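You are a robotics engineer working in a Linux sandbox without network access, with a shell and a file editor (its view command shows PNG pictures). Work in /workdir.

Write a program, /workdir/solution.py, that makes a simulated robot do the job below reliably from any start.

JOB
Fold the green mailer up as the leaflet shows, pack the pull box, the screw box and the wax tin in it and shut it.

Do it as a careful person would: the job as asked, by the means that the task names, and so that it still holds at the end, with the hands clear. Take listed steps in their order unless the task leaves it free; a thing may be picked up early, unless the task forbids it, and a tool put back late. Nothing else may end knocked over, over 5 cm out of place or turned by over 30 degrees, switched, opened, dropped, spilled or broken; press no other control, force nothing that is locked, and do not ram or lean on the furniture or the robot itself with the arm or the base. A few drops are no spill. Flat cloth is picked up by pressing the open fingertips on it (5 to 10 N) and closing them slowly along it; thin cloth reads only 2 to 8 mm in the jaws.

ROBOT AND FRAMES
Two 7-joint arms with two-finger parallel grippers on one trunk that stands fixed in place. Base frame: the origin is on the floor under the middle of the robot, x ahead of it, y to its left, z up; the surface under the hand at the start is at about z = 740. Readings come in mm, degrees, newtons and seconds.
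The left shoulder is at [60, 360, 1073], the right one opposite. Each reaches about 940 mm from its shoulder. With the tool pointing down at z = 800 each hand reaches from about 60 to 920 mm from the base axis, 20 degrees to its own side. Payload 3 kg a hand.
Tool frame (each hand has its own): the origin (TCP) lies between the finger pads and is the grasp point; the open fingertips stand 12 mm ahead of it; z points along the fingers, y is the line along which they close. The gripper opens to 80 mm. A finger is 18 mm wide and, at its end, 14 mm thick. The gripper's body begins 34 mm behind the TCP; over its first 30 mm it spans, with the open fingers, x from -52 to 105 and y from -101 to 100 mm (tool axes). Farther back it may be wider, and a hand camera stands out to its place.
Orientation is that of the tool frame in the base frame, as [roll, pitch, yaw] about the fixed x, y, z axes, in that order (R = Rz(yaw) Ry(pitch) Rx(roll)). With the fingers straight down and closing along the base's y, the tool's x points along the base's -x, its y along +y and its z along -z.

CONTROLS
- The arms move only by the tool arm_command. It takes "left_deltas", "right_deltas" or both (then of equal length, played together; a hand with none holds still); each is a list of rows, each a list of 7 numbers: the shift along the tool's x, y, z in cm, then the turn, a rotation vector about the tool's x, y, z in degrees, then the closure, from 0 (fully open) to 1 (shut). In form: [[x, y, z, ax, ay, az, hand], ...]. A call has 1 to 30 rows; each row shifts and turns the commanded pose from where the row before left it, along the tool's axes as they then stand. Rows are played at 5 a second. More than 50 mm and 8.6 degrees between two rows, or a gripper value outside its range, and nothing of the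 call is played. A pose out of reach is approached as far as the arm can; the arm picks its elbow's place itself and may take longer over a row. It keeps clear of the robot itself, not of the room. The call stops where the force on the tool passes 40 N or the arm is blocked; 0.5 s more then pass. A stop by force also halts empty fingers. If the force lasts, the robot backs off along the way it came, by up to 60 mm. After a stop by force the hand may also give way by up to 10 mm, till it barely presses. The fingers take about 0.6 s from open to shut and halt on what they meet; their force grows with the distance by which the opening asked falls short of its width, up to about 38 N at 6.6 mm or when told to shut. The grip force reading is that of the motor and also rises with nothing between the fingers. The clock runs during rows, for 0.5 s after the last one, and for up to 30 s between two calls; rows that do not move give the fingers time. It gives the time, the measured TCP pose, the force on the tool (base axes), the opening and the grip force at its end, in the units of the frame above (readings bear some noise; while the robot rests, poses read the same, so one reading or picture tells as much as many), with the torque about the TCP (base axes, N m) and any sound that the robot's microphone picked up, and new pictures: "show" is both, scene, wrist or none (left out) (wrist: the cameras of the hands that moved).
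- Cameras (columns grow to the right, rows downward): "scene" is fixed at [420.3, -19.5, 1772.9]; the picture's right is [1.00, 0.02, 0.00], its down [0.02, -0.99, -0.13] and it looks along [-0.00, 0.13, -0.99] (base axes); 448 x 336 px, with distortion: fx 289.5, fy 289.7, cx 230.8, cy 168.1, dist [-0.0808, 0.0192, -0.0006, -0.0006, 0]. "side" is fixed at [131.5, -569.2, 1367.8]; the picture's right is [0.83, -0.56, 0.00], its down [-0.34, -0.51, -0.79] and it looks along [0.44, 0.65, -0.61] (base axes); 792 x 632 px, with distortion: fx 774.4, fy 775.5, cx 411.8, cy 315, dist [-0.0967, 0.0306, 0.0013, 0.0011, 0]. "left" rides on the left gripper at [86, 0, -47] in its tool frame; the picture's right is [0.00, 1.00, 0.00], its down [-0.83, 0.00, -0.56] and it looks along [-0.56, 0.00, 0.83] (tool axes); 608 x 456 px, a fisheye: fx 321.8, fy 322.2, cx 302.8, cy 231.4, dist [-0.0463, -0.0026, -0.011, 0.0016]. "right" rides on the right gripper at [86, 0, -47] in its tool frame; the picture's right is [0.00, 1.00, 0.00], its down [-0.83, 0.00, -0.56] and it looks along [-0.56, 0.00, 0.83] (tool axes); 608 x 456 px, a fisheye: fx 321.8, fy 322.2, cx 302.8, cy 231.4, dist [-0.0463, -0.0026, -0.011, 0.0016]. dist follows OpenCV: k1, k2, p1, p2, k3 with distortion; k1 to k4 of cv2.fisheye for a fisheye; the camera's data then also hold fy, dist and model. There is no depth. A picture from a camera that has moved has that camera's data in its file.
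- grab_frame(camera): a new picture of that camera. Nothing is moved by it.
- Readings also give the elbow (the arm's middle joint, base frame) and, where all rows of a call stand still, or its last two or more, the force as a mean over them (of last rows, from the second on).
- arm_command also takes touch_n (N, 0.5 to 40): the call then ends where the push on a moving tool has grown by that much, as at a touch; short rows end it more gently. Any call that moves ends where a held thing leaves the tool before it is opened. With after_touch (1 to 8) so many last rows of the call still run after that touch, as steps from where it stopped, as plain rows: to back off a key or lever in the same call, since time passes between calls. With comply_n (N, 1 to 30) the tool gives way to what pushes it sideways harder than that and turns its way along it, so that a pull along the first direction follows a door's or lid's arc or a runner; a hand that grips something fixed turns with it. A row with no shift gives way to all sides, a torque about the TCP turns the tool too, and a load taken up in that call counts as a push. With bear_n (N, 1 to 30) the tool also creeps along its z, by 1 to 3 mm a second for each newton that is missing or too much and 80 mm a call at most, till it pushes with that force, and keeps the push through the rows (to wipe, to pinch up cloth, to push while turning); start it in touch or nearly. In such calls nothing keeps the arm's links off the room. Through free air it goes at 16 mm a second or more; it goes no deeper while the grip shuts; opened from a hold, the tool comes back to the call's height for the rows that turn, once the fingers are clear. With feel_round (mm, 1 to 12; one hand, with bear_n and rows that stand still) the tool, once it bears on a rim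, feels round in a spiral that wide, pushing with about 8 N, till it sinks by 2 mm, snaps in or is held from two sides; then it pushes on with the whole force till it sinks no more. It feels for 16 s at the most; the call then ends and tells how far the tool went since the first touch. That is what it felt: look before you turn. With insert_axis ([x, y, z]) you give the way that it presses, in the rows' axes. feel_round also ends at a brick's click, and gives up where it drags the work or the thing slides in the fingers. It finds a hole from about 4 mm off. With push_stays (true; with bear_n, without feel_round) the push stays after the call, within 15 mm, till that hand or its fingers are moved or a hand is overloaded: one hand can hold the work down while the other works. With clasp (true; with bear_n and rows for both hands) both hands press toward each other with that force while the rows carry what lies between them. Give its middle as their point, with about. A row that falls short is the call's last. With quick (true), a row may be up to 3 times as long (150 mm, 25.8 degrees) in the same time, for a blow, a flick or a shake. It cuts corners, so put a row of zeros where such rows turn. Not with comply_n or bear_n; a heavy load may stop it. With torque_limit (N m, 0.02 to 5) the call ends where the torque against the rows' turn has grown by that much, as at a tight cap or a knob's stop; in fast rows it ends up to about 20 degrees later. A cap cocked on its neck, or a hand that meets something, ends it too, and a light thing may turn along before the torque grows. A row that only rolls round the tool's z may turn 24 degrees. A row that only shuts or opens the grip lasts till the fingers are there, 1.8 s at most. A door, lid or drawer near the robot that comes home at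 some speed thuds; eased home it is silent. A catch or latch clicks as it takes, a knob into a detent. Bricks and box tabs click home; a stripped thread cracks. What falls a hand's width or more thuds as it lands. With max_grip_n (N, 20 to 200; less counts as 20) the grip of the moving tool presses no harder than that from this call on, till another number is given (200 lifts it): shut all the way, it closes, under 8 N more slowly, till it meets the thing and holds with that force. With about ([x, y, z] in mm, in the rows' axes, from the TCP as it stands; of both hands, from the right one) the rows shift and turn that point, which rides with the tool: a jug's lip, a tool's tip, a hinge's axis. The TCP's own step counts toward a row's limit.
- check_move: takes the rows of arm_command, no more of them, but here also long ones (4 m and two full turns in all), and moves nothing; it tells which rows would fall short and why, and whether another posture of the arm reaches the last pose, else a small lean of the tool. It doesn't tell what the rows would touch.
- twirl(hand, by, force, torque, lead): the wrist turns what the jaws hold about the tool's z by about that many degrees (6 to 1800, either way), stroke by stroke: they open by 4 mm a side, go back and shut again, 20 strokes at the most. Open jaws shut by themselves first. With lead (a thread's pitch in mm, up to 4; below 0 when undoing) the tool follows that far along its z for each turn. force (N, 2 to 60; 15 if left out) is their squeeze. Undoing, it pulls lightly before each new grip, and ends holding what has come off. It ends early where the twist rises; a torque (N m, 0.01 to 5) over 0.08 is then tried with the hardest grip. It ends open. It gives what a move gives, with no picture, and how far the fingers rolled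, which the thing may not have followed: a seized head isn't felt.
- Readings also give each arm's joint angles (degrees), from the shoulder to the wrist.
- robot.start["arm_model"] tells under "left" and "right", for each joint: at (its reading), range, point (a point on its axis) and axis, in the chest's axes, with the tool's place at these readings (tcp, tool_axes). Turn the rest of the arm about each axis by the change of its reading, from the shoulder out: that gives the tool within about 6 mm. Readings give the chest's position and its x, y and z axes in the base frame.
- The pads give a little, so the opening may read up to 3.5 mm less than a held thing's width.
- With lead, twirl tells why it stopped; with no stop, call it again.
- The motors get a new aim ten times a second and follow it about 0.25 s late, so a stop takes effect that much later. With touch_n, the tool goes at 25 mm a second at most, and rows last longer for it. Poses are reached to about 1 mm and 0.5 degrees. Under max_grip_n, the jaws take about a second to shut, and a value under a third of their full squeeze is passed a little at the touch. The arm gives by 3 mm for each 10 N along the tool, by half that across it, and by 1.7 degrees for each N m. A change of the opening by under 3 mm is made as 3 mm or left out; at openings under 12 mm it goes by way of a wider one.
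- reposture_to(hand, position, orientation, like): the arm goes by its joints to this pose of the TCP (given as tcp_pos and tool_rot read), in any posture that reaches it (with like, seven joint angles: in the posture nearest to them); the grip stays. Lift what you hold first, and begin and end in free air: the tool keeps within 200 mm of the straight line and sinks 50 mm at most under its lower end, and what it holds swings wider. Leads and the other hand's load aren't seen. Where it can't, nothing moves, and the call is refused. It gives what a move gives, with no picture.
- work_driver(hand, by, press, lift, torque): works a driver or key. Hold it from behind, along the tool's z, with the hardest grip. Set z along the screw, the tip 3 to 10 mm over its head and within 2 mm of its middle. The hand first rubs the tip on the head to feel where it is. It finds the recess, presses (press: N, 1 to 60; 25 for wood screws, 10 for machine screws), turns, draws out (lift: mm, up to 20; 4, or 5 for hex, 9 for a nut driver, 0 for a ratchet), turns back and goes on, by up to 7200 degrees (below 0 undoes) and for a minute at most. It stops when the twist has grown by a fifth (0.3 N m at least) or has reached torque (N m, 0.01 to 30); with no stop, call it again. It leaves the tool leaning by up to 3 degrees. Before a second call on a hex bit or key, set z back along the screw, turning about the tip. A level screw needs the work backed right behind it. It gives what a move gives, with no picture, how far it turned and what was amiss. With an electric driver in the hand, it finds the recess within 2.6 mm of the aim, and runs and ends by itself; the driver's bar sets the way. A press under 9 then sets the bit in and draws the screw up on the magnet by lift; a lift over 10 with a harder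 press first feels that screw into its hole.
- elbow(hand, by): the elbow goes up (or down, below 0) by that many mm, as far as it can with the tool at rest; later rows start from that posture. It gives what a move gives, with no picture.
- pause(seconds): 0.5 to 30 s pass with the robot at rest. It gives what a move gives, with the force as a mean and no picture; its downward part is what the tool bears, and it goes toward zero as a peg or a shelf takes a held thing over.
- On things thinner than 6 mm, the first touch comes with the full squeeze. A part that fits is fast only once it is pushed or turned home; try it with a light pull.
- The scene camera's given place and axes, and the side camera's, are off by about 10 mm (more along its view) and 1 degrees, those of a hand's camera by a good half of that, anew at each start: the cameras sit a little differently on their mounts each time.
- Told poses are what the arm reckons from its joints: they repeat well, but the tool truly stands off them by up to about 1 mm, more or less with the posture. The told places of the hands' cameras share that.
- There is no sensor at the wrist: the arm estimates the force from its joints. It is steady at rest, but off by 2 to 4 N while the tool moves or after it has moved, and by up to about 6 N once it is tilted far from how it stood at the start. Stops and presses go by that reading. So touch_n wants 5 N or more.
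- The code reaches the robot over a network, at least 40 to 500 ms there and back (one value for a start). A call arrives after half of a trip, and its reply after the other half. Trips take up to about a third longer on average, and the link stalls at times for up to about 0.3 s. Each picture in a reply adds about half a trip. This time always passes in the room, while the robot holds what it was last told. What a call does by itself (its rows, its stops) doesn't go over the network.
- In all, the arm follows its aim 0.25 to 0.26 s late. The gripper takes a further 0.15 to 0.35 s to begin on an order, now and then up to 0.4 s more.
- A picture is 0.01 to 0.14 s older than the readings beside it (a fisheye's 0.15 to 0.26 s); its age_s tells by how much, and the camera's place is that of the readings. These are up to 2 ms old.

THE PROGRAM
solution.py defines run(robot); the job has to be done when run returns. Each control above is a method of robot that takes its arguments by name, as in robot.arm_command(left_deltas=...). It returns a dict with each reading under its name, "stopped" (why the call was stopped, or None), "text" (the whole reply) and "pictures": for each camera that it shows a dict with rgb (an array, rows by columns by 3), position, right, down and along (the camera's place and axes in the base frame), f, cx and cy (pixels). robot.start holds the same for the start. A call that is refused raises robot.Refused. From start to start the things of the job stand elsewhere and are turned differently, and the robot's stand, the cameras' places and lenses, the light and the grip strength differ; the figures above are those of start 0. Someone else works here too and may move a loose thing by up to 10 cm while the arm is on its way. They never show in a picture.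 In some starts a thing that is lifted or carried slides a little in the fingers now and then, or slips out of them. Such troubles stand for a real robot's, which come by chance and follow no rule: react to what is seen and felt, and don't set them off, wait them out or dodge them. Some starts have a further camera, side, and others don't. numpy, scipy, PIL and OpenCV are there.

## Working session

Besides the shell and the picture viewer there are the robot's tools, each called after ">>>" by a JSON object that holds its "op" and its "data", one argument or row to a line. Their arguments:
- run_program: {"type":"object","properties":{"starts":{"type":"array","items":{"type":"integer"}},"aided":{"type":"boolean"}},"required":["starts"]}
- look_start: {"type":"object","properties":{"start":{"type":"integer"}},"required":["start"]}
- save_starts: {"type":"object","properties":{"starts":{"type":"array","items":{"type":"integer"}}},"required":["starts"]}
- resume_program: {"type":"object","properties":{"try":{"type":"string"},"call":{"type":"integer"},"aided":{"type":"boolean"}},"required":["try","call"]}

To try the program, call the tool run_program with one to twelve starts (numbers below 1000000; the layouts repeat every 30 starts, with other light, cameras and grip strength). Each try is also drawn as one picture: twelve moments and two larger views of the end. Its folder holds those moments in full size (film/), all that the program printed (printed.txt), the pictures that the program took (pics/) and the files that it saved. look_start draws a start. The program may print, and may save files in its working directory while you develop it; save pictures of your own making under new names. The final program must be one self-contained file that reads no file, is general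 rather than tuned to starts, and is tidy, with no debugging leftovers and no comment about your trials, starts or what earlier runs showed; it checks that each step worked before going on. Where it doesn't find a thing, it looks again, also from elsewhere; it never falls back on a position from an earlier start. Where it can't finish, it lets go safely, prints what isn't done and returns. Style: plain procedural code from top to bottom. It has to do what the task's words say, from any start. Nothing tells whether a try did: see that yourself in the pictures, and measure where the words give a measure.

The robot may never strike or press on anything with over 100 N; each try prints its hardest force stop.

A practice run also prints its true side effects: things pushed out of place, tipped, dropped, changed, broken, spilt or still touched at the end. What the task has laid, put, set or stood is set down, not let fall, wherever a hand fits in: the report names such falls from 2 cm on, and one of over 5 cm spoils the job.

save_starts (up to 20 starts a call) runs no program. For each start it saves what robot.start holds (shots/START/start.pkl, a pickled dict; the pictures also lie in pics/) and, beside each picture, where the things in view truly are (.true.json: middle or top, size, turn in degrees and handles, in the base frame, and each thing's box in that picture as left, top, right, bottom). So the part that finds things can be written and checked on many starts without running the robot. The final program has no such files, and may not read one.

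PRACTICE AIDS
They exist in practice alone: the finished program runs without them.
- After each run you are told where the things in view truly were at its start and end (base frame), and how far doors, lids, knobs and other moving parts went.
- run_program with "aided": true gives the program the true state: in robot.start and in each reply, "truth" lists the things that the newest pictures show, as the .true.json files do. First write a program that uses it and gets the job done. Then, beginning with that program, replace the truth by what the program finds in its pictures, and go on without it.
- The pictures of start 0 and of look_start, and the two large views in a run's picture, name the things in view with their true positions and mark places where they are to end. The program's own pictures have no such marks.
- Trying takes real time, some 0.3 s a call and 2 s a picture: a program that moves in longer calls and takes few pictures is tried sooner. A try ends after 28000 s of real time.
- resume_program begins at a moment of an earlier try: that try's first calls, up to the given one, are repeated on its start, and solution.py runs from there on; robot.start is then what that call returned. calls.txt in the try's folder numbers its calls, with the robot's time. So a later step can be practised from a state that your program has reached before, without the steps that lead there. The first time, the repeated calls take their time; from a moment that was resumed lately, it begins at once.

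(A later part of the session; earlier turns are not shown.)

```bash
cd /workdir; cat src/3_prepare.py src/5_lid.py src/9_run.py; cat dev/dbg.py dev/x1.py dev/x2.py dev/lg.sh
```

```text
# ---------------------------------------------------------------- surveying the table

MAP_X, MAP_Y = np.arange(100, 1100, 5), np.arange(-700, 701, 5)


def overview(x=500):
    """Pictures of the whole table from both hands, each from far out and from near the middle."""
    views = []
    for y in (430, 170):
        for hand, side in SIDE.items():
            rise(hand, 310)
            swing(hand, (np.array([x, y * side, TABLE + 310]), downward(90 * side), 80))
        views += photograph(*HANDS)
    return views


def find_blank(views):
    """A rough model of the flat blank, set on the largest green patch."""
    green = np.max([top_view(view, 'vote', MAP_X, MAP_Y) for view in views], axis=0) > 0.5
    count, _, stats, centres = cv2.connectedComponentsWithStats(cv2.morphologyEx(np.uint8(green), cv2.MORPH_OPEN, np.ones((3, 3))))
    require(count > 1, 'no green blank is in view')
    centre = centres[1 + stats[1:, cv2.CC_STAT_AREA].argmax()] * 5 + [MAP_X[0], MAP_Y[0]]
    trials = [{**S['model'], 'x': centre[0] - 62 * cosd(yaw), 'y': centre[1] - 62 * sind(yaw), 'yaw': yaw} for yaw in range(-180, 180, 10)]
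    trials.sort(key=lambda trial: -overlap(views, trial))
    return max((climb(views, trial, {'x': 20, 'y': 20, 'yaw': 4}) for trial in trials[:4]), key=lambda trial: overlap(views, trial))


def calibrate(views):
    """Finds the blank's place together with how each camera sits, from pictures with different headings."""
    x, y = S['model']['x'], S['model']['y']
    views = list(views)
    for hand, side in SIDE.items():
        above = S['aim'][hand]
        for place, heading in (([x + 60, y + 110 * side, TABLE + 200], 60), ([max(x - 10, 410), y + 20 * side, TABLE + 200], 180)):
            play({OTHER[hand]: [(np.array([500, y - 330 * side, TABLE + 310]), None, None)]})
            swing(hand, (np.array(place), downward(heading * side), 80))
            views += photograph(hand)
        rise(hand, 310)
        swing(hand, above)
    mounts = {(hand, k): 4 if k < 3 else 0.6 for hand in HANDS for k in range(6)}
    model, agreement = refine(views, S['model'], {'x': 30, 'y': 30, 'yaw': 10, **mounts}, reaches=(24, 24, 16, 8, 5, 3, 3))
    require(agreement > 0.8, 'the pictures of the blank disagree')
    S['model'] = model


def map_table(views):
    """Notes where the table is bare, where its near edge runs and where the leaflet's stand begins."""
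    bare = np.uint8(np.min([top_view(view, 'vote', MAP_X, MAP_Y) for view in views], axis=0) < -0.5)
    for outline in faces(S['model'], UP):
        cv2.fillPoly(bare, [np.int32((outline[:, :2] - [MAP_X[0], MAP_Y[0]]) / 5 + 0.5)], 1)
    S['table'] = cv2.morphologyEx(bare, cv2.MORPH_CLOSE, np.ones((15, 15)))
    middle = S['table'][np.abs(MAP_Y) <= 300]
    behind = (MAP_X > S['model']['x'] + 100) & (middle.min(0) == 0)
    edge = np.median(MAP_X[cv2.erode(middle, np.ones((1, 9)), anchor=(0, 0)).argmax(1)])
    stand = MAP_X[behind.argmax()] if behind.any() else MAP_X[-1]
    S['work'] = max(edge + 85, min(450, stand - 270))
    S['flat'] = max(edge + 70, min(S['work'], stand - 295))
    S['crease'] = max(edge - 25, min(420, stand - 325))
    S['stand'] = stand


def survey():
    for hand, side in SIDE.items():
        rise(hand, 310)
    play({hand: [(np.array([500, 300 * side, TABLE + 330]), None, None)] for hand, side in SIDE.items()})
    views = overview(S['sweeps'].pop(0))
    S['model'] = find_blank(views[2:])
    calibrate(views[2:])
    map_table(views)
    for name in THINGS:
        S['things'][name] = spot(views, name)


# ---------------------------------------------------------------- handling the things

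def thing_outline(name):
    (x, y, yaw), (length, breadth, height) = S['things'][name], THINGS[name]
    if name == 'wax tin':
        points = length / 2 * np.column_stack([cosd(np.arange(0, 360, 15)), sind(np.arange(0, 360, 15))])
    else:
        points = rim(np.array([(-1, -1), (1, -1), (1, 1), (-1, 1)]) * [length / 2, breadth / 2])
    return np.column_stack([points @ rot(UP, yaw)[:2, :2].T + [x, y], np.full(len(points), TABLE + height)])


def obstacles(name):
    """Points of the mailer, of the other things and of the stand's foot."""
    stand = [(S['stand'] + 0.3 * w, y, TABLE + w) for y in range(-300, 301, 15) for w in (30, 100, 250)]
    others = [thing_outline(other) for other, place in S['things'].items() if other != name and place is not None]
    return np.vstack([*faces(S['model'], UP), stand, *others])


def room_to_grasp(name, heading, opening):
    """How near the hand comes to anything else on its way down over a thing."""
    parts = [((-9, 9), (opening / 2, opening / 2 + 22), 4), ((-9, 9), (-opening / 2 - 22, -opening / 2), 4),
             ((-21, 21), (-101, 101), 45), ((-52, 113), (-17, 17), 55)]
    local = (obstacles(name) - [*S['things'][name][:2], TABLE]) @ rot(UP, heading)
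    room = np.inf
    for xs, ys, height in parts:
        points = local[local[:, 2] > height, :2]
        gap = np.abs(points - [np.mean(xs), np.mean(ys)]) - [np.ptp(xs) / 2, np.ptp(ys) / 2]
        room = min(room, gap.max(1).min(initial=np.inf))
    return room


def choose_grasp(name, hand, spans):
    """The heading with most room among those that close the fingers on one of these spans of the thing."""
    yaw, (length, breadth, _) = S['things'][name][2], THINGS[name]
    if name == 'wax tin':
        options = [(heading, length) for heading in range(0, 360, 15)]
    else:
        options = [(yaw + quarter * 90, (breadth, length)[quarter % 2]) for quarter in range(4)]
    options = [(heading, span) for heading, span in options if span in spans]
    return max(options, key=lambda option: min(room_to_grasp(name, option[0], min(80, option[1] + 26)), 12)
               - abs(wrap(option[0] - 150 * SIDE[hand])) / 60 - 99 * (abs(wrap(option[0] - 120 * SIDE[hand])) > 140))


def search(name):
    """Looks over the whole table for a thing, from one place after another."""
    for x in (500, 420, 600):
        S['things'][name] = spot(overview(x), name)
        if S['things'][name] is not None:
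            return
    raise Setback(f'the {name} is nowhere to be seen')


def approach(name, spans):
    """Brings the nearer hand close above a thing, looking until it lies where it was last seen."""
    for _ in range(6):
        if S['things'][name] is None:
            search(name)
        place = S['things'][name]
        hand = 'left' if place[1] > 0 else 'right'
        heading, span = choose_grasp(name, hand, spans)
        above = np.array([*place[:2], TABLE + THINGS[name][2] + 75]), downward(heading), min(80, span + 26)
        if np.linalg.norm(S['aim'][hand][0] - above[0]) > 30 or (S['aim'][hand][1].T @ above[1]).trace() < 2.8:
            if abs(place[1]) < 250:
                swing(OTHER[hand], (np.array([500, -380 * SIDE[hand], TABLE + 310]), downward(-90 * SIDE[hand]), 80))
            rise(hand)
            swing(hand, (np.array([max(place[0], 400), place[1], TABLE + 280]), *above[1:]))
        play({hand: [above]})
        S['things'][name] = seen = spot(photograph(hand), name, place, 130)
        if seen is not None and np.linalg.norm(seen[:2] - place[:2]) < 6:
            turned = 0 if name == 'wax tin' else wrap(seen[2] - place[2], 180)
            if abs(turned) < 8:
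                return hand, heading + turned, span
    raise Setback(f'the {name} does not keep its place')


def holds(hand, span):
    return abs(width(hand) + 1 - span) < 4


def pick(name, spans, depth):
    """Takes a thing by its upper part and lifts it just clear of the others."""
    hand, heading, span = approach(name, spans)
    place = np.array([*S['things'][name][:2], TABLE + THINGS[name][2] + 12 - depth])
    play({hand: [(place + 30 * UP, downward(heading), None)]}, step=15)
    play({hand: [(place, None, None)]}, step=5, touch_n=9)
    grip(hand, 0)
    require(holds(hand, span), f'the fingers missed the {name}')
    play({hand: [(place + 25 * UP, None, None)]}, step=8)
    return hand, heading, span


def free_place(name):
    """The nearest bare place for a thing that is out of the way of the folding."""
    side = np.sign(S['things'][name][1])
    reach = THINGS[name][0] / 2 + 20
    margin = cv2.distanceTransform(S['table'], cv2.DIST_L2, 5) * 5
    others = obstacles(name)[:, :2]
    places = [(x, side * y) for x in range(440, 700, 20) for y in range(440, 541, 20)
              if margin[(side.astype(int) * y - MAP_Y[0]) // 5, (x - MAP_X[0]) // 5] > reach + 10
              and np.linalg.norm(others - (x, side * y), axis=1).min() > reach + 30]
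    require(places, f'there is no room for the {name}')
    return np.array(min(places, key=lambda place: abs(place[0] - S['things'][name][0]) + 3 * abs(place[1])))


def set_aside(name):
    """Moves a thing out to its side, unless it lies there already."""
    for _ in range(4):
        if S['things'][name] is None:
            search(name)
        if abs(S['things'][name][1]) > 410:
            return
        hand, heading, span = pick(name, THINGS[name][:2] if name != 'pull box' else [48], 13)
        turn = 0 if name == 'wax tin' else wrap(90 * (name == 'screw box') - S['things'][name][2], 180)
        turn = turn if abs(wrap(heading + turn - 120 * SIDE[hand])) < 140 else 0
        target = np.array([*free_place(name), S['aim'][hand][0][2]])
        play({hand: [(target, downward(heading + turn), None)]}, step=20)
        play({hand: [(target - 24.5 * UP, None, None)]}, step=6)
        grip(hand, min(80, span + 16))
        play({hand: [(target + 50 * UP, None, None)]}, step=15)
        S['things'][name] = spot(photograph(hand), name, target, 130)
        rise(hand)
    require(S['things'][name] is not None and abs(S['things'][name][1]) > 410, f'the {name} is still in the way')


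def clear_space():
    for name in ('wax tin', 'screw box', 'pull box'):
        set_aside(name)


def square_blank():
    """Sets the fingertips in two opposite inner corners of the flat blank and steers it square before the robot."""
    def corner(side, gap, w=0.6):
        return put([side * diagonal * (72 + gap), side * (151 + gap), w], downward(90 * side), opening=0)

    for _ in range(4):
        look()
        x, y, yaw = S['model']['x'], S['model']['y'], wrap(S['model']['yaw'])
        if abs(x - S['flat']) < 6 and abs(y) < 10 and abs(yaw) < 3:
            return
        diagonal = 1 if yaw > 0 else -1
        go_both({hand: [corner(side, 10, 150), corner(side, 10, 12)] for hand, side in SIDE.items()})
        go_both({hand: [corner(side, 10), corner(side, 1.5)] for hand, side in SIDE.items()}, step=2)
        paths = {hand: [] for hand in HANDS}
        for share in np.linspace(0, 1, 13)[1:]:
            S['model'] = {**S['model'], 'x': x + (S['flat'] - x) * share ** (0.7 if x > S['flat'] else 2),
                          'y': y * (1 - share), 'yaw': yaw * (1 - share)}
            for hand, side in SIDE.items():
                paths[hand].append(to_base(corner(side, 1.5)))
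        play(paths, step=7, turn=3)
        go_both({hand: [corner(side, 8, 2), corner(side, 8, 12)] for hand, side in SIDE.items()}, step=3)
    raise Setback('the blank does not come to lie square')


# ---------------------------------------------------------------- the lid's wings and flap

def fold_wing(hand):
    """Pushes a wing of the upright lid far in while the other hand holds the front wall."""
    side, name, R = SIDE[hand], hand + ' wing', from_side(SIDE[hand], 65, 90)
    finger = (0, -22 * np.sign(R[2, 1]), 12)

    def push(angle):
        point = [56.5 - 42 * sind(angle), side * (82 + 42 * cosd(angle)), 125]
        return touch(point, [cosd(angle), side * sind(angle), 0], rot(UP, side * np.interp(angle, [90, 150], [0, 15])) @ R, finger, (9, 7))

    look()
    take_front_wall(OTHER[hand], 26)
    ready(hand, [70, 250 * side, 210], R, 30)
    go(hand, put([85, 200 * side, 125], R, finger), push(-25))
    go(hand, *map(push, [*range(0, 121, 15), 130, 140, 148, 155, 162]), step=8)
    rest(DWELL)
    go(hand, *map(push, range(140, 59, -15)), put([0, 220 * side, 150], R, finger), step=15)
    leave_front_wall(OTHER[hand])
    expect(**{name: 87})
    look()
    require(S['model'][name] > 78, f'the {name} does not stay folded')


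def take_side_wall():
    """The left hand pinches its side wall near the front, leaning clear of the lid."""
    place, R = np.array([-29, 90, 52]), downward(180, -38)
    ready('left', [-50, 170, 250], downward(180), 44)
    go('left', (place + [-28, 30, 70], None, None), (place + [-20, 0, 40], R, None))
    go('left', (place, R, None), step=15)
    grip('left', 0)
    require(holds_card('left', 3), 'the fingers missed the side wall')
    shift('left', [0, 0, -3], step=2)


def leave_side_wall():
    shift('left', [0, 0, 3])
    grip('left', 32)
    place = aim('left')[0]
    go('left', (place + [-20, 0, 27], None, None), (place + [-22, 55, 30], downward(180, -25), None),
       (place + [-15, 140, 55], downward(180), None), (place + [60, 200, 130], None, None), step=20)


def along_lid(angle):
    """The direction of a lid that has swung forward from upright by this angle."""
    return np.array([-sind(angle), 0, cosd(angle)])


def flap_crease(angle, v):
    return np.array([56.5, v, 60.5]) + 109.5 * along_lid(angle)


def fold_flap():
    """Holds the flap upright and carries it back and down, which creases the flap and leaves the lid wide open."""
    def hold(angle, reach=42):
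        return flap_crease(angle, -35) + reach * UP, astride(90, -1), None

    look()
    take_side_wall()
    ready('right', [20, -150, 280], astride(90, -1), 48)
    go('right', hold(0, 90), hold(0))
    grip('right', 0)
    require(holds_card('right'), 'the fingers missed the flap')
    go('right', *map(hold, range(-5, -111, -5)), step=10)
    rest(DWELL)
    go('right', *map(hold, range(-105, -59, 5)), step=10)
    grip('right', 40)
    go('right', hold(-60, 110), ([60, -200, 260], None, None))
    leave_side_wall()
    expect(lid=-60, flap=60)
    look()
    require(S['model']['lid'] < -50 and S['model']['flap'] > 45, 'the lid does not stay open')


# ---------------------------------------------------------------- packing

def bring_in(hand, name, R, place):
    """Carries a thing low to the mailer's side and lifts it over the wall to above a place (u, v)."""
    low, high = THINGS[name][2] + 25, THINGS[name][2] + 80
    side = SIDE[hand]
    go(hand, ([-20, 210 * side, low], R, None), step=25)
    go(hand, ([-20, 180 * side, high], R, None), ([*place, high], R, None), step=25)


def lies_inside(name):
    """The thing's u and v if it is seen on the mailer's floor, else None."""
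    views = look()
    origin, turn = mailer_frame()
    seen = spot(views, name, origin, 90, floor=3)
    return None if seen is None else (turn.T @ (np.append(seen[:2], TABLE) - origin))[:2]


def pack_pull_box():
    """Sets the pull box down across the floor and slides it against the back wall."""
    name = 'pull box'
    set_aside(name)
    look()
    hand, _, span = pick(name, [48], 13)
    S['things'][name] = None
    bring_in(hand, name, rot(ACROSS, -10) @ downward(90 * SIDE[hand]), (-12, 0))
    require(holds(hand, span), f'the {name} slipped out')
    go(hand, ([0, 0, 75], None, None), ([6, 0, 41], None, None), step=6)
    grip(hand, span + 6)
    go(hand, ([0, 0, 75], None, None), ([-20, 0, 140], None, None), step=10)
    go(hand, ([-32, 0, 140], downward(180), 48), ([-32, 0, 70], None, None))
    go(hand, ([-32, 0, 33], None, None), step=8)
    go(hand, ([-1, 0, 33], None, None), ([-8, 0, 33], None, None), step=4)
    go(hand, ([-20, 0, 200], None, None))
    seen = lies_inside(name)
    require(seen is not None and seen[0] > 26, f'the {name} does not lie at the back wall')


def pack_in_front(name, v):
    """Lowers a thing just behind the front wall and draws it back to the pull box, out of the flap's way."""
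    length, breadth, height = THINGS[name]
    set_aside(name)
    look()
    hand, _, span = pick(name, [length], 13)
    S['things'][name] = None
    front, back, low = -52 + breadth / 2, 8 - breadth / 2, height + 15.5
    bring_in(hand, name, downward(180), (front + 14, v / 2))
    require(holds(hand, span), f'the {name} slipped out')
    go(hand, ([front + 14, v * 0.7, height + 44], None, None), step=10)
    go(hand, ([front, v * 0.85, height + 40], None, None), ([front, v, low], None, None), ([back, v, low], None, None), step=5)
    shift(hand, [-1.5, 0, 0])
    grip(hand, span + 5.5)
    shift(hand, [0, 0, 40], step=8)
    go(hand, ([-20, v, 200], None, None))
    seen = lies_inside(name)
    require(seen is not None and seen[0] - breadth / 2 > -50, f'the {name} does not lie clear of the front wall')


# ---------------------------------------------------------------- shutting

def shut_lid():
    """One right finger swings the lid over by its flap and tucks the flap in; the other presses the lid home."""
    upright = astride(90, -1)

    def push_flap(lid, flap, pitch):
        R, heel = rot(ACROSS, -pitch) @ upright, 14 * (lid + flap - 90 < pitch)
        point = flap_crease(lid, -35) + (30 + heel) * along_lid(lid + flap) + 1.5 * along_lid(lid + flap - 90)
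        return put(point, R, (0, 21 + heel, 12), 42)

    def swing_lid(angles, span, pitches):
        go('right', *[push_flap(angle, 88, np.interp(angle, span, pitches)) for angle in angles], step=8)

    def press_lid(lid, opening=80):
        point = flap_crease(lid, -35) - 31 * along_lid(lid) + 1.5 * along_lid(lid - 90)
        return put(point, rot(ACROSS, -np.interp(lid, [68, 90], [22, 10])) @ upright, (0, -opening / 2, 12), opening)

    look()
    lid = S['model']['lid']
    start = push_flap(lid, S['model']['flap'] - 25, -15)
    take_side_wall()
    ready('right', [100, -170, 280], start[1], 42)
    go('right', (start[0] + 70 * UP, None, None), start)
    go('right', push_flap(lid, 60, -15), push_flap(lid + 2, 75, -15), step=6)
    swing_lid(np.linspace(lid + 8, 15, 11), [-30, 18], [-15, 0])
    leave_side_wall()
    swing_lid([22, 29, 36, 42, 48], [18, 48], [0, 15])
    backstop = downward(180, 45)
    ready('left', [90, 260, 200], backstop, 80)
    go('left', put([100, 150, 90], backstop, (9, 0, 12)), put([85, 20, 52], backstop, (9, 0, 12)))
    go('left', put([57.5, 20, 52], backstop, (9, 0, 12)), step=4)
    go('right', *[push_flap(lid, flap, np.interp(lid, [48, 64], [15, 22]))
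                  for lid, flap in ((52, 99), (56, 109), (60, 112), (64, 112), (68, 106))], step=3)
    go('right', *[press_lid(68, opening) for opening in range(44, 81, 6)], *map(press_lid, (76, 84, 90, 93)), step=3)
    rest(DWELL)
    shift('left', [28, 0, 0], [40, 230, 70])
    shift('right', [0, 0, 12], step=3)
    shift('right', [0, 0, 70], [50, -150, 160])
    expect(lid=90)
    expect(flap=90, left_wing=90, right_wing=90, loose=False)
    look()
    require(S['model']['lid'] > 86, 'the lid does not stay shut')


# ---------------------------------------------------------------- the job

STEPS = [
    ('find the mailer', survey, ()),
    ('clear the space round it', clear_space, ()),
    ('lay it square', square_blank, ()),
    ('raise the back wall', bend_back_wall, ()),
    ('raise the front wall', bend_front_wall, ()),
    ('fold the left side', fold_side, ('left',)),
    ('fold the right side', fold_side, ('right',)),
    ('fold the right wing', fold_wing, ('right',)),
    ('fold the left wing', fold_wing, ('left',)),
    ('fold the flap', fold_flap, ()),
    ('pack the pull box', pack_pull_box, ()),
    ('pack the screw box', pack_in_front, ('screw box', -26.5)),
    ('pack the wax tin', pack_in_front, ('wax tin', 30)),
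    ('shut the lid', shut_lid, ())]


def begin(robot):
    S.clear()
    S.update(robot=robot, reading=robot.start, views=None, clicks=0, loose=[], sweeps=[500, 440, 560], things=dict.fromkeys(THINGS))
    S['aim'] = {hand: (*measured(hand), float(np.clip(width(hand), 0, 80))) for hand in HANDS}
    S['model'] = dict.fromkeys(['x', 'y', 'yaw', *PANELS, *((hand, k) for hand in HANDS for k in range(6))], 0.0)


def run(robot):
    begin(robot)
    for number, (title, step, arguments) in enumerate(STEPS):
        for _ in range(3):
            try:
                step(*arguments)
                break
            except (Setback, robot.Refused) as problem:
                print(f'Could not {title}: {problem}')
                withdraw()
        else:
            print('Not done: ' + ', '.join(title for title, _, _ in STEPS[number:]))
            return
    print('The mailer is folded, packed and shut.')


# ======== debug layer
import pickle, time
import builtins
def print(*a):
    with open('log.txt', 'a') as f: builtins.print(*a, file=f)
np.set_printoptions(precision=1, suppress=True, linewidth=200)
TN = {'front': 'front wall', 'back': 'back wall', 'lid': 'lid', 'flap': 'tuck flap', 'left wing': 'left lid wing', 'right wing': 'right lid wing'}
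def short(n): return ''.join(w[0] for w in n.split()).upper() if ' ' in n else n
D = {'T': {}, 'n': 0, 'save': True}
def _truth(r):
    if r.get('truth'): D['T'] = {t['name'].replace('green mailer ', ''): t for t in r['truth']}
def tstr():
    T = D['T']; m = T.get('green mailer')
    return (f"({m['centre'][0]:.0f},{m['centre'][1]:.0f},{m['centre'][2]:.0f},{wrap(m['yaw'] + 90):.0f},t{m['tilt']}) " if m else '') + ' '.join(
        f"{short(n)}={T[TN.get(n, n)]['now']:.0f}" for n in PANELS if TN.get(n, n) in T and abs(T[TN.get(n, n)]['now']) > 1.5)
def mstr(m): return f"({m['x']:.1f},{m['y']:.1f},{m['yaw']:.1f}) " + ' '.join(f"{short(n)}={m[n]:.0f}" for n in S['loose'])
_note = note
def note(r):
    _note(r); _truth(r)
    odd = [l for l in r['text'].split('\n') if not l.startswith(('left_', 'right_', 'time_s', 'chest', 'truth', 'left joints', 'right joints', 'stops so far')) and l.strip()]
    if odd: print('  TEXT', r['time_s'], ' '.join(odd)[:240])
    if D.get('trace'):
        import inspect
        f = [x for x in inspect.stack()[1:] if x.function not in ('play', 'go', 'go_both', 'shift', 'grip', 'rest', 'swing', 'ready', 'rise', 'stand_by', 'photograph')][0]
        print(f"  {r['time_s']:.0f} {f.function}:{f.lineno}", *(f"{h[0]}({','.join(f'{c:.1f}' for c in mailer_frame()[1].T @ (measured(h)[0] - mailer_frame()[0]))}) w{r[h + '_width']} F{np.linalg.norm(r[h + '_force']):.0f}" for h in HANDS if measured(h)[0][2] < 985), tstr()) if min(measured(h)[0][2] for h in HANDS) < 985 else None
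def photograph(*hands):
    rest(0.5); out = []
    for h in hands:
        r = S['robot'].grab_frame(camera=h); T0 = D['T']; _truth(r); D['T'] = {**T0, **D['T']}
        out.append(make_view(h, r['pictures'][h]))
        if D['save']: pickle.dump(dict(hand=h, pic=r['pictures'][h], truth=D['T'], model=dict(S['model']), loose=list(S['loose'])), open(f"v{D['n']:03d}.pkl", 'wb'))
        D['n'] += 1
    return out
_refine = refine
def refine(views, model, spread, *a, **k):
    m, q = _refine(views, model, spread, *a, **k)
    print(f"  fit v{D['n'] - 1} q={q:.2f}", mstr(m), '|', tstr())
    if ('left', 0) in spread: print('  mount', *(np.round([m[h, i] for i in range(6)], 2).tolist() for h in HANDS))
    return m, q
_match, _spot = match, spot
def match(*a):
    r = _match(*a)
    if a[5] == 1: D['sc'].append(round(float(r[0]), 2))
    return r
def spot(views, name, *a, **k):
    D['sc'] = []; r = _spot(views, name, *a, **k); t = D['T'].get(name)
    print(f"  spot v{D['n'] - 1}", name, r, D['sc'], '|', t and (t['centre'], t['yaw'], t['tilt']))
    return r
def keep(tag):
    st = {k: v for k, v in S.items() if k not in ('robot', 'reading', 'views')}
    pickle.dump(st, open(f"state_{tag}.pkl", 'wb')); print('==', tag, S['reading']['time_s'])
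_clip = np.clip
D['trace'] = True
def run(robot):
    import traceback
    begin(robot); D['robot'] = robot
    if STATE:
        import base64; aim0 = S['aim']; S.update(pickle.loads(base64.b64decode(STATE))); D['n'] = 100
    for number, (title, step, arguments) in enumerate(STEPS):
        if not FIRST <= number <= LAST: continue
        for _ in range(TRIES):
            try:
                step(*arguments); keep(number)
                if number == 0: print({k: S[k] for k in ('work', 'flat', 'crease', 'stand')})
                break
            except (Setback, robot.Refused) as problem:
                print(f'Could not {title}: {problem}', [f'{x.name}:{x.lineno}' for x in traceback.extract_tb(problem.__traceback__)]); builtins.print(f'Could not {title}: {problem}')
                if TRIES > 1: withdraw()
        else: return
    builtins.print('ok')

def fine(tag, pic=False):
    T = D['T']; a, b, c = (T[f'left {n}']['now'] for n in ('outer wall', 'wall top', 'inner wall'))
    print('     ', tag, a, b, c, 'tab v %.2f w %.2f' % (93.5 + 59.5 * cosd(a) + 7 * cosd(a + b) + 59 * cosd(a + b + c), 61 + 7 * sind(a + b) + 59.3 * sind(a + b + c)), S['reading']['left_force'], S['reading']['left_grip_force'])
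    if pic: cv2.imwrite(f'j_{tag}.png', S['robot'].grab_frame(camera='right')['pictures']['right']['rgb'][..., ::-1])
def run(robot):
    begin(robot); _truth(robot.start); m = D['T']['green mailer']
    S['model'].update({456: dict(x=456.2, y=-2.6, yaw=1.0), 475: dict(x=474.5, y=0, yaw=3.4), 480: dict(x=481, y=1.3, yaw=6.2)}[min((456, 475, 480), key=lambda x: abs(x - m['centre'][0]))])
    hand = 'left'
    def seat(opening, w):
        return [-6, (95 - opening / 2) * SIDE[hand], w], from_side(SIDE[hand], 0, 90), opening
    go(hand, seat(30, 34), seat(24, 32), step=2); fine('24')
    for o, w in ((20, 30), (16, 30), (16, 26), (16, 23), (16, 20.5), (12.5, 20.5), (9.4, 20.5), (6, 20.5), (0, 20.5)):
        go(hand, (seat(max(o, 10), w)[0], None, o), (None, None, None), step=1.5); fine((o, w))

def fine(tag, pic=False):
    T = D['T']; a, b, c = (T[f'left {n}']['now'] for n in ('outer wall', 'wall top', 'inner wall'))
    print('     ', tag, a, b, c, 'tab v %.2f w %.2f' % (93.5 + 59.5 * cosd(a) + 7 * cosd(a + b) + 59 * cosd(a + b + c), 61 + 7 * sind(a + b) + 59.3 * sind(a + b + c)), S['reading']['left_force'], S['reading']['left_grip_force'])
    if pic: cv2.imwrite(f'j_{tag}.png', S['robot'].grab_frame(camera='right')['pictures']['right']['rgb'][..., ::-1])
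def run(robot):
    begin(robot); _truth(robot.start); m = D['T']['green mailer']
    S['model'].update({456: dict(x=456.2, y=-2.6, yaw=1.0), 475: dict(x=474.5, y=0, yaw=3.4), 480: dict(x=481, y=1.3, yaw=6.2)}[min((456, 475, 480), key=lambda x: abs(x - m['centre'][0]))])
    hand = 'left'
    def seat(opening, w):
        return [-6, (95 - opening / 2) * SIDE[hand], w], from_side(SIDE[hand], 0, 90), opening
    go(hand, seat(30, 34), seat(24, 32), step=2); fine('24')
    for o, w in ((16, 32), (9.6, 32), (0, 32), (14, 32), (9.5, 32), (9.5, 26), (9.5, 22), (9.5, 19.5), (6, 19.5), (0, 19.5)):
        go(hand, (seat(max(o, 10), w)[0], None, o), (None, None, None), step=2); fine((o, w), o == 14)
# sh dev/lg.sh RUN FROMSTEP [pattern]
awk -v s="$2" 'BEGIN{p=(s==0)} p; $1=="==" && $2==s-1 {p=1}' runs/$1*/log.txt | grep -E "${3:-.}" | sed 's/ L\?R\?[FB]E=\(89\|90\)//g; s/ [LR]OW=\(89\|90\)//g; s/ front=\(89\|90\)//; s/ [LR]WT=8[123]//g; s/ [LR]IW=9[789]//g' | cut -c1-210
```

View /workdir/start0/pics/000_side.png

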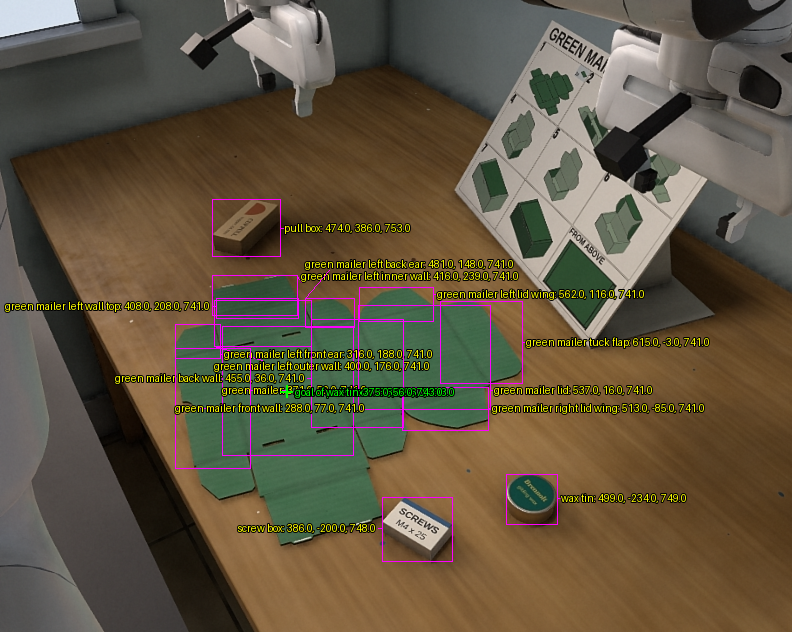

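```bash
cd /workdir; ls runs | tail -20; for r in 045 046 047 048 049 050 051; do echo "== $r"; grep -hE "tab v|TEXT|latch|Could" runs/${r}*/log.txt | tail -22 | cut -c1-170; done
```

```text
035_start2
036_start2
037_start2
038_start2
039_start2
040_start2
041_start0
041_start14
042_start0
042_start14
043_start0
044_start0
044_start14
045_start0
046_start0
047_start0
048_start14
049_start14
050_start14
051_start14
== 045
  TEXT 492.3 stopped in row 2 (left hand): the held thing left the tool; the commanded pose is now the measured one
  TEXT 493.2 heard: click, click
== 046
  TEXT 566.3 stopped in row 1 (left hand): the held thing left the tool; the commanded pose is now the measured one
Could not fold the left side: the tabs of the left side wall did not click home ['run:1272', 'fold_side:987', 'roll_side:971', 'require:32']
== 047
  565 latch_side:943 l(-5.9,81.7,34.4) w22.6 F8 r(17.6,-50.3,212.4) w59.7 F2 (455,-5,741,1,t0) front=90 back=91 lid=2 LFE=90 LBE=90 LOW=89 LWT=97 LIW=63
  567 latch_side:945 l(-5.8,86.2,35.3) w17.4 F8 r(17.7,-50.2,212.4) w59.7 F3 (455,-3,741,1,t0) front=90 back=91 lid=2 LFE=90 LBE=90 LOW=89 LWT=79 LIW=89
  TEXT 568.6 stopped in row 3 (left hand): the held thing left the tool; the commanded pose is now the measured one
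  569 latch_side:946 l(-6.4,90.3,34.2) w12.4 F3 r(17.7,-50.2,212.4) w59.6 F2 (455,-2,741,1,t0) front=90 back=91 lid=2 LFE=90 LBE=90 LOW=90 LWT=77 LIW=102
  570 latch_side:946 l(-5.7,90.1,32.0) w9.5 F3 r(17.7,-50.1,212.4) w59.6 F2 (455,-3,742,1,t0) front=90 back=91 lid=2 LFE=90 LBE=90 LOW=90 LWT=80 LIW=101
  TEXT 572.5 heard: click, click
  572 latch_side:947 l(-4.8,89.6,28.1) w9.5 F10 r(17.6,-50.2,212.5) w59.6 F2 (455,-3,741,1,t0) front=90 back=91 lid=2 LFE=90 LBE=90 LOW=90 LWT=81 LIW=99
  574 latch_side:948 l(-5.7,90.0,31.9) w9.5 F1 r(17.8,-50.2,212.4) w59.6 F2 (454,-3,744,1,t1) front=90 back=91 lid=2 LFE=90 LBE=90 LOW=90 LWT=81 LIW=99
  575 latch_side:950 l(-5.8,90.0,32.0) w31.5 F0 r(17.7,-50.2,212.4) w59.6 F2 (454,-3,741,1,t0) front=90 back=91 LFE=90 LBE=90 LOW=90 LWT=81 LIW=98
== 048
  549 latch_side:943 l(-6.2,82.8,32.1) w24.2 F4 r(18.7,-49.5,212.2) w60.3 F2 (474,-1,741,3,t0) front=90 back=91 lid=2 LFE=90 LBE=90 LOW=89 LWT=98 LIW=62
  551 latch_side:945 l(-5.8,86.8,32.4) w19.6 F6 r(18.7,-49.4,212.2) w60.3 F2 (474,1,741,3,t0) front=90 back=91 lid=2 LFE=90 LBE=90 LOW=90 LWT=83 LIW=83
  552 latch_side:946 l(-5.6,89.7,33.1) w13.7 F8 r(18.7,-49.4,212.2) w60.3 F2 (474,1,741,3,t0) front=90 back=91 lid=2 LFE=90 LBE=90 LOW=90 LWT=72 LIW=102
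  554 latch_side:947 l(-5.1,89.9,29.7) w12.3 F19 r(18.5,-49.4,212.3) w60.3 F2 (474,1,741,3,t0) front=90 back=91 lid=2 LFE=90 LBE=90 LOW=90 LWT=70 LIW=106
  556 latch_side:948 l(-5.7,90.6,30.9) w12.3 F4 r(18.8,-49.4,212.2) w60.3 F2 (473,2,742,3,t0) front=90 back=91 lid=2 LFE=90 LBE=90 LOW=90 LWT=70 LIW=106
  557 latch_side:945 l(-5.6,87.1,31.4) w16.2 F3 r(18.7,-49.4,212.1) w60.3 F2 (474,0,741,3,t0) front=90 back=91 lid=2 LFE=90 LBE=90 LOW=90 LWT=70 LIW=106
  558 latch_side:946 l(-5.0,89.6,31.7) w12.0 F3 r(18.8,-49.4,212.2) w60.3 F2 (475,0,742,3,t0) front=90 back=91 lid=2 LFE=90 LBE=90 LOW=90 LWT=70 LIW=107
  560 latch_side:947 l(-5.0,89.4,29.7) w12.1 F18 r(18.5,-49.4,212.3) w60.3 F2 (475,0,741,3,t0) front=90 back=91 lid=2 LFE=90 LBE=90 LOW=90 LWT=70 LIW=107
  562 latch_side:948 l(-5.8,90.1,31.0) w12.0 F2 r(18.8,-49.4,212.2) w60.3 F2 (474,1,742,3,t0) front=90 back=91 lid=2 LFE=90 LBE=90 LOW=90 LWT=70 LIW=107
  563 latch_side:945 l(-6.4,86.9,31.1) w16.0 F2 r(18.7,-49.4,212.2) w60.3 F2 (474,0,741,3,t0) front=90 back=91 lid=2 LFE=90 LBE=90 LOW=90 LWT=70 LIW=107
  564 latch_side:946 l(-5.0,90.8,31.6) w10.0 F4 r(18.8,-49.4,212.2) w60.3 F2 (474,1,742,3,t0) front=90 back=91 lid=2 LFE=90 LBE=90 LOW=90 LWT=69 LIW=110
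  566 latch_side:947 l(-4.8,90.6,29.6) w10.1 F19 r(18.5,-49.4,212.3) w60.3 F2 (474,1,741,3,t0) front=90 back=91 lid=2 LFE=90 LBE=90 LOW=90 LWT=69 LIW=110
  567 latch_side:948 l(-5.7,90.5,30.9) w10.0 F2 r(18.8,-49.4,212.2) w60.3 F2 (473,0,742,3,t0) front=90 back=91 lid=2 LFE=90 LBE=90 LOW=90 LWT=69 LIW=110
  569 latch_side:945 l(-5.9,86.4,31.1) w16.0 F3 r(18.7,-49.4,212.1) w60.3 F2 (473,-1,741,3,t0) front=90 back=91 LFE=90 LBE=90 LOW=90 LWT=69 LIW=110
  570 latch_side:946 l(-6.2,90.3,31.1) w9.2 F2 r(18.7,-49.4,212.1) w60.3 F2 (473,0,742,3,t0) front=90 back=91 LFE=90 LBE=90 LOW=90 LWT=70 LIW=110
  572 latch_side:947 l(-5.9,90.2,29.6) w10.9 F18 r(18.5,-49.4,212.3) w60.3 F2 (473,0,741,3,t0) front=90 back=91 LFE=90 LBE=90 LOW=90 LWT=70 LIW=108
  573 latch_side:948 l(-6.0,90.5,30.7) w10.8 F2 r(18.8,-49.4,212.2) w60.3 F2 (473,1,742,3,t0) front=90 back=91 lid=2 LFE=90 LBE=90 LOW=90 LWT=70 LIW=108
== 049
      24 89.1 98.0 62.2 tab v 66.63 w 4.66 [1.0, -2.1, 3.9] 2.2
      20 89.0 96.2 64.9 tab v 67.48 w 4.61 [3.1, -1.6, 4.7] 9.2
      16 89.3 90.2 72.8 tab v 69.29 w 4.57 [1.5, -1.6, 6.3] 17.0
      12.5 89.5 80.1 87.3 tab v 73.76 w 4.51 [1.7, -2.9, 7.4] 18.1
  TEXT 553.4 stopped in row 2 (left hand): the held thing left the tool; the commanded pose is now the measured one
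      9.4 89.7 79.7 100.7 tab v 87.03 w 2.99 [2.3, -0.5, 1.0] 2.5
      rest 89.7 79.7 100.6 tab v 86.93 w 2.99 [2.5, -0.1, 1.1] 2.8
  TEXT 560.2 heard: click, click stopped in row 6 (right hand): the force on the tool passed its limit at 40 N (the readings are from after the stop); the commanded pose 
== 050
      24 89.1 98.0 62.2 tab v 66.63 w 4.66 [1.0, -2.1, 3.9] 2.2
      (20, 30) 89.0 97.4 63.2 tab v 67.02 w 4.64 [1.4, -3.9, 7.0] 9.8
      (16, 30) 89.0 90.6 72.7 tab v 69.60 w 4.56 [2.7, -4.3, 8.2] 16.0
      (16, 26) 89.1 89.6 73.9 tab v 69.79 w 4.57 [-0.4, -2.5, 18.7] 15.5
      (16, 23) 89.3 88.8 74.7 tab v 69.78 w 4.58 [-2.4, -1.5, 26.0] 15.3
      (16, 20.5) 89.5 83.3 82.5 tab v 72.10 w 4.52 [0.6, -0.1, 22.6] 13.9
      (12.5, 20.5) 88.9 81.7 85.7 tab v 73.76 w 4.53 [2.0, -3.3, 22.3] 23.4
      (9.4, 20.5) 88.9 81.4 86.1 tab v 73.87 w 4.54 [-0.7, -6.2, 21.5] 22.7
      (6, 20.5) 88.9 81.2 86.6 tab v 74.17 w 4.49 [-0.7, -5.9, 21.4] 22.8
      (0, 20.5) 88.9 80.9 87.0 tab v 74.28 w 4.51 [0.2, -5.8, 21.5] 22.1
== 051
      24 89.1 98.0 62.2 tab v 66.63 w 4.66 [1.0, -2.1, 3.9] 2.2
      (16, 32) 89.1 86.8 77.9 tab v 70.99 w 4.56 [1.2, -2.0, 8.3] 14.1
      (9.6, 32) 90.0 70.9 102.3 tab v 79.90 w 4.41 [2.0, -2.7, 7.2] 14.0
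      (0, 32) 90.0 69.4 110.6 tab v 86.95 w 4.16 [-1.4, -1.2, 8.4] 27.0
      (14, 32) 89.3 73.9 98.0 tab v 78.50 w 4.42 [0.6, 0.1, 2.2] 4.2
      (9.5, 32) 89.9 69.3 106.6 tab v 82.74 w 4.35 [1.1, 0.0, 4.1] 7.5
      (9.5, 26) 89.8 69.7 107.5 tab v 84.06 w 4.23 [-1.7, 2.1, 16.4] 5.7
      (9.5, 22) 89.8 69.7 107.4 tab v 83.96 w 4.24 [-2.1, 4.3, 24.7] 6.2
      (9.5, 19.5) 89.8 69.9 107.3 tab v 84.05 w 4.21 [-3.7, 4.1, 32.2] 6.0
      (6, 19.5) 89.8 69.9 107.4 tab v 84.16 w 4.20 [-3.8, 4.2, 30.9] 16.5
      (0, 19.5) 89.8 69.9 107.5 tab v 84.26 w 4.20 [-2.0, 3.7, 31.5] 16.7
```

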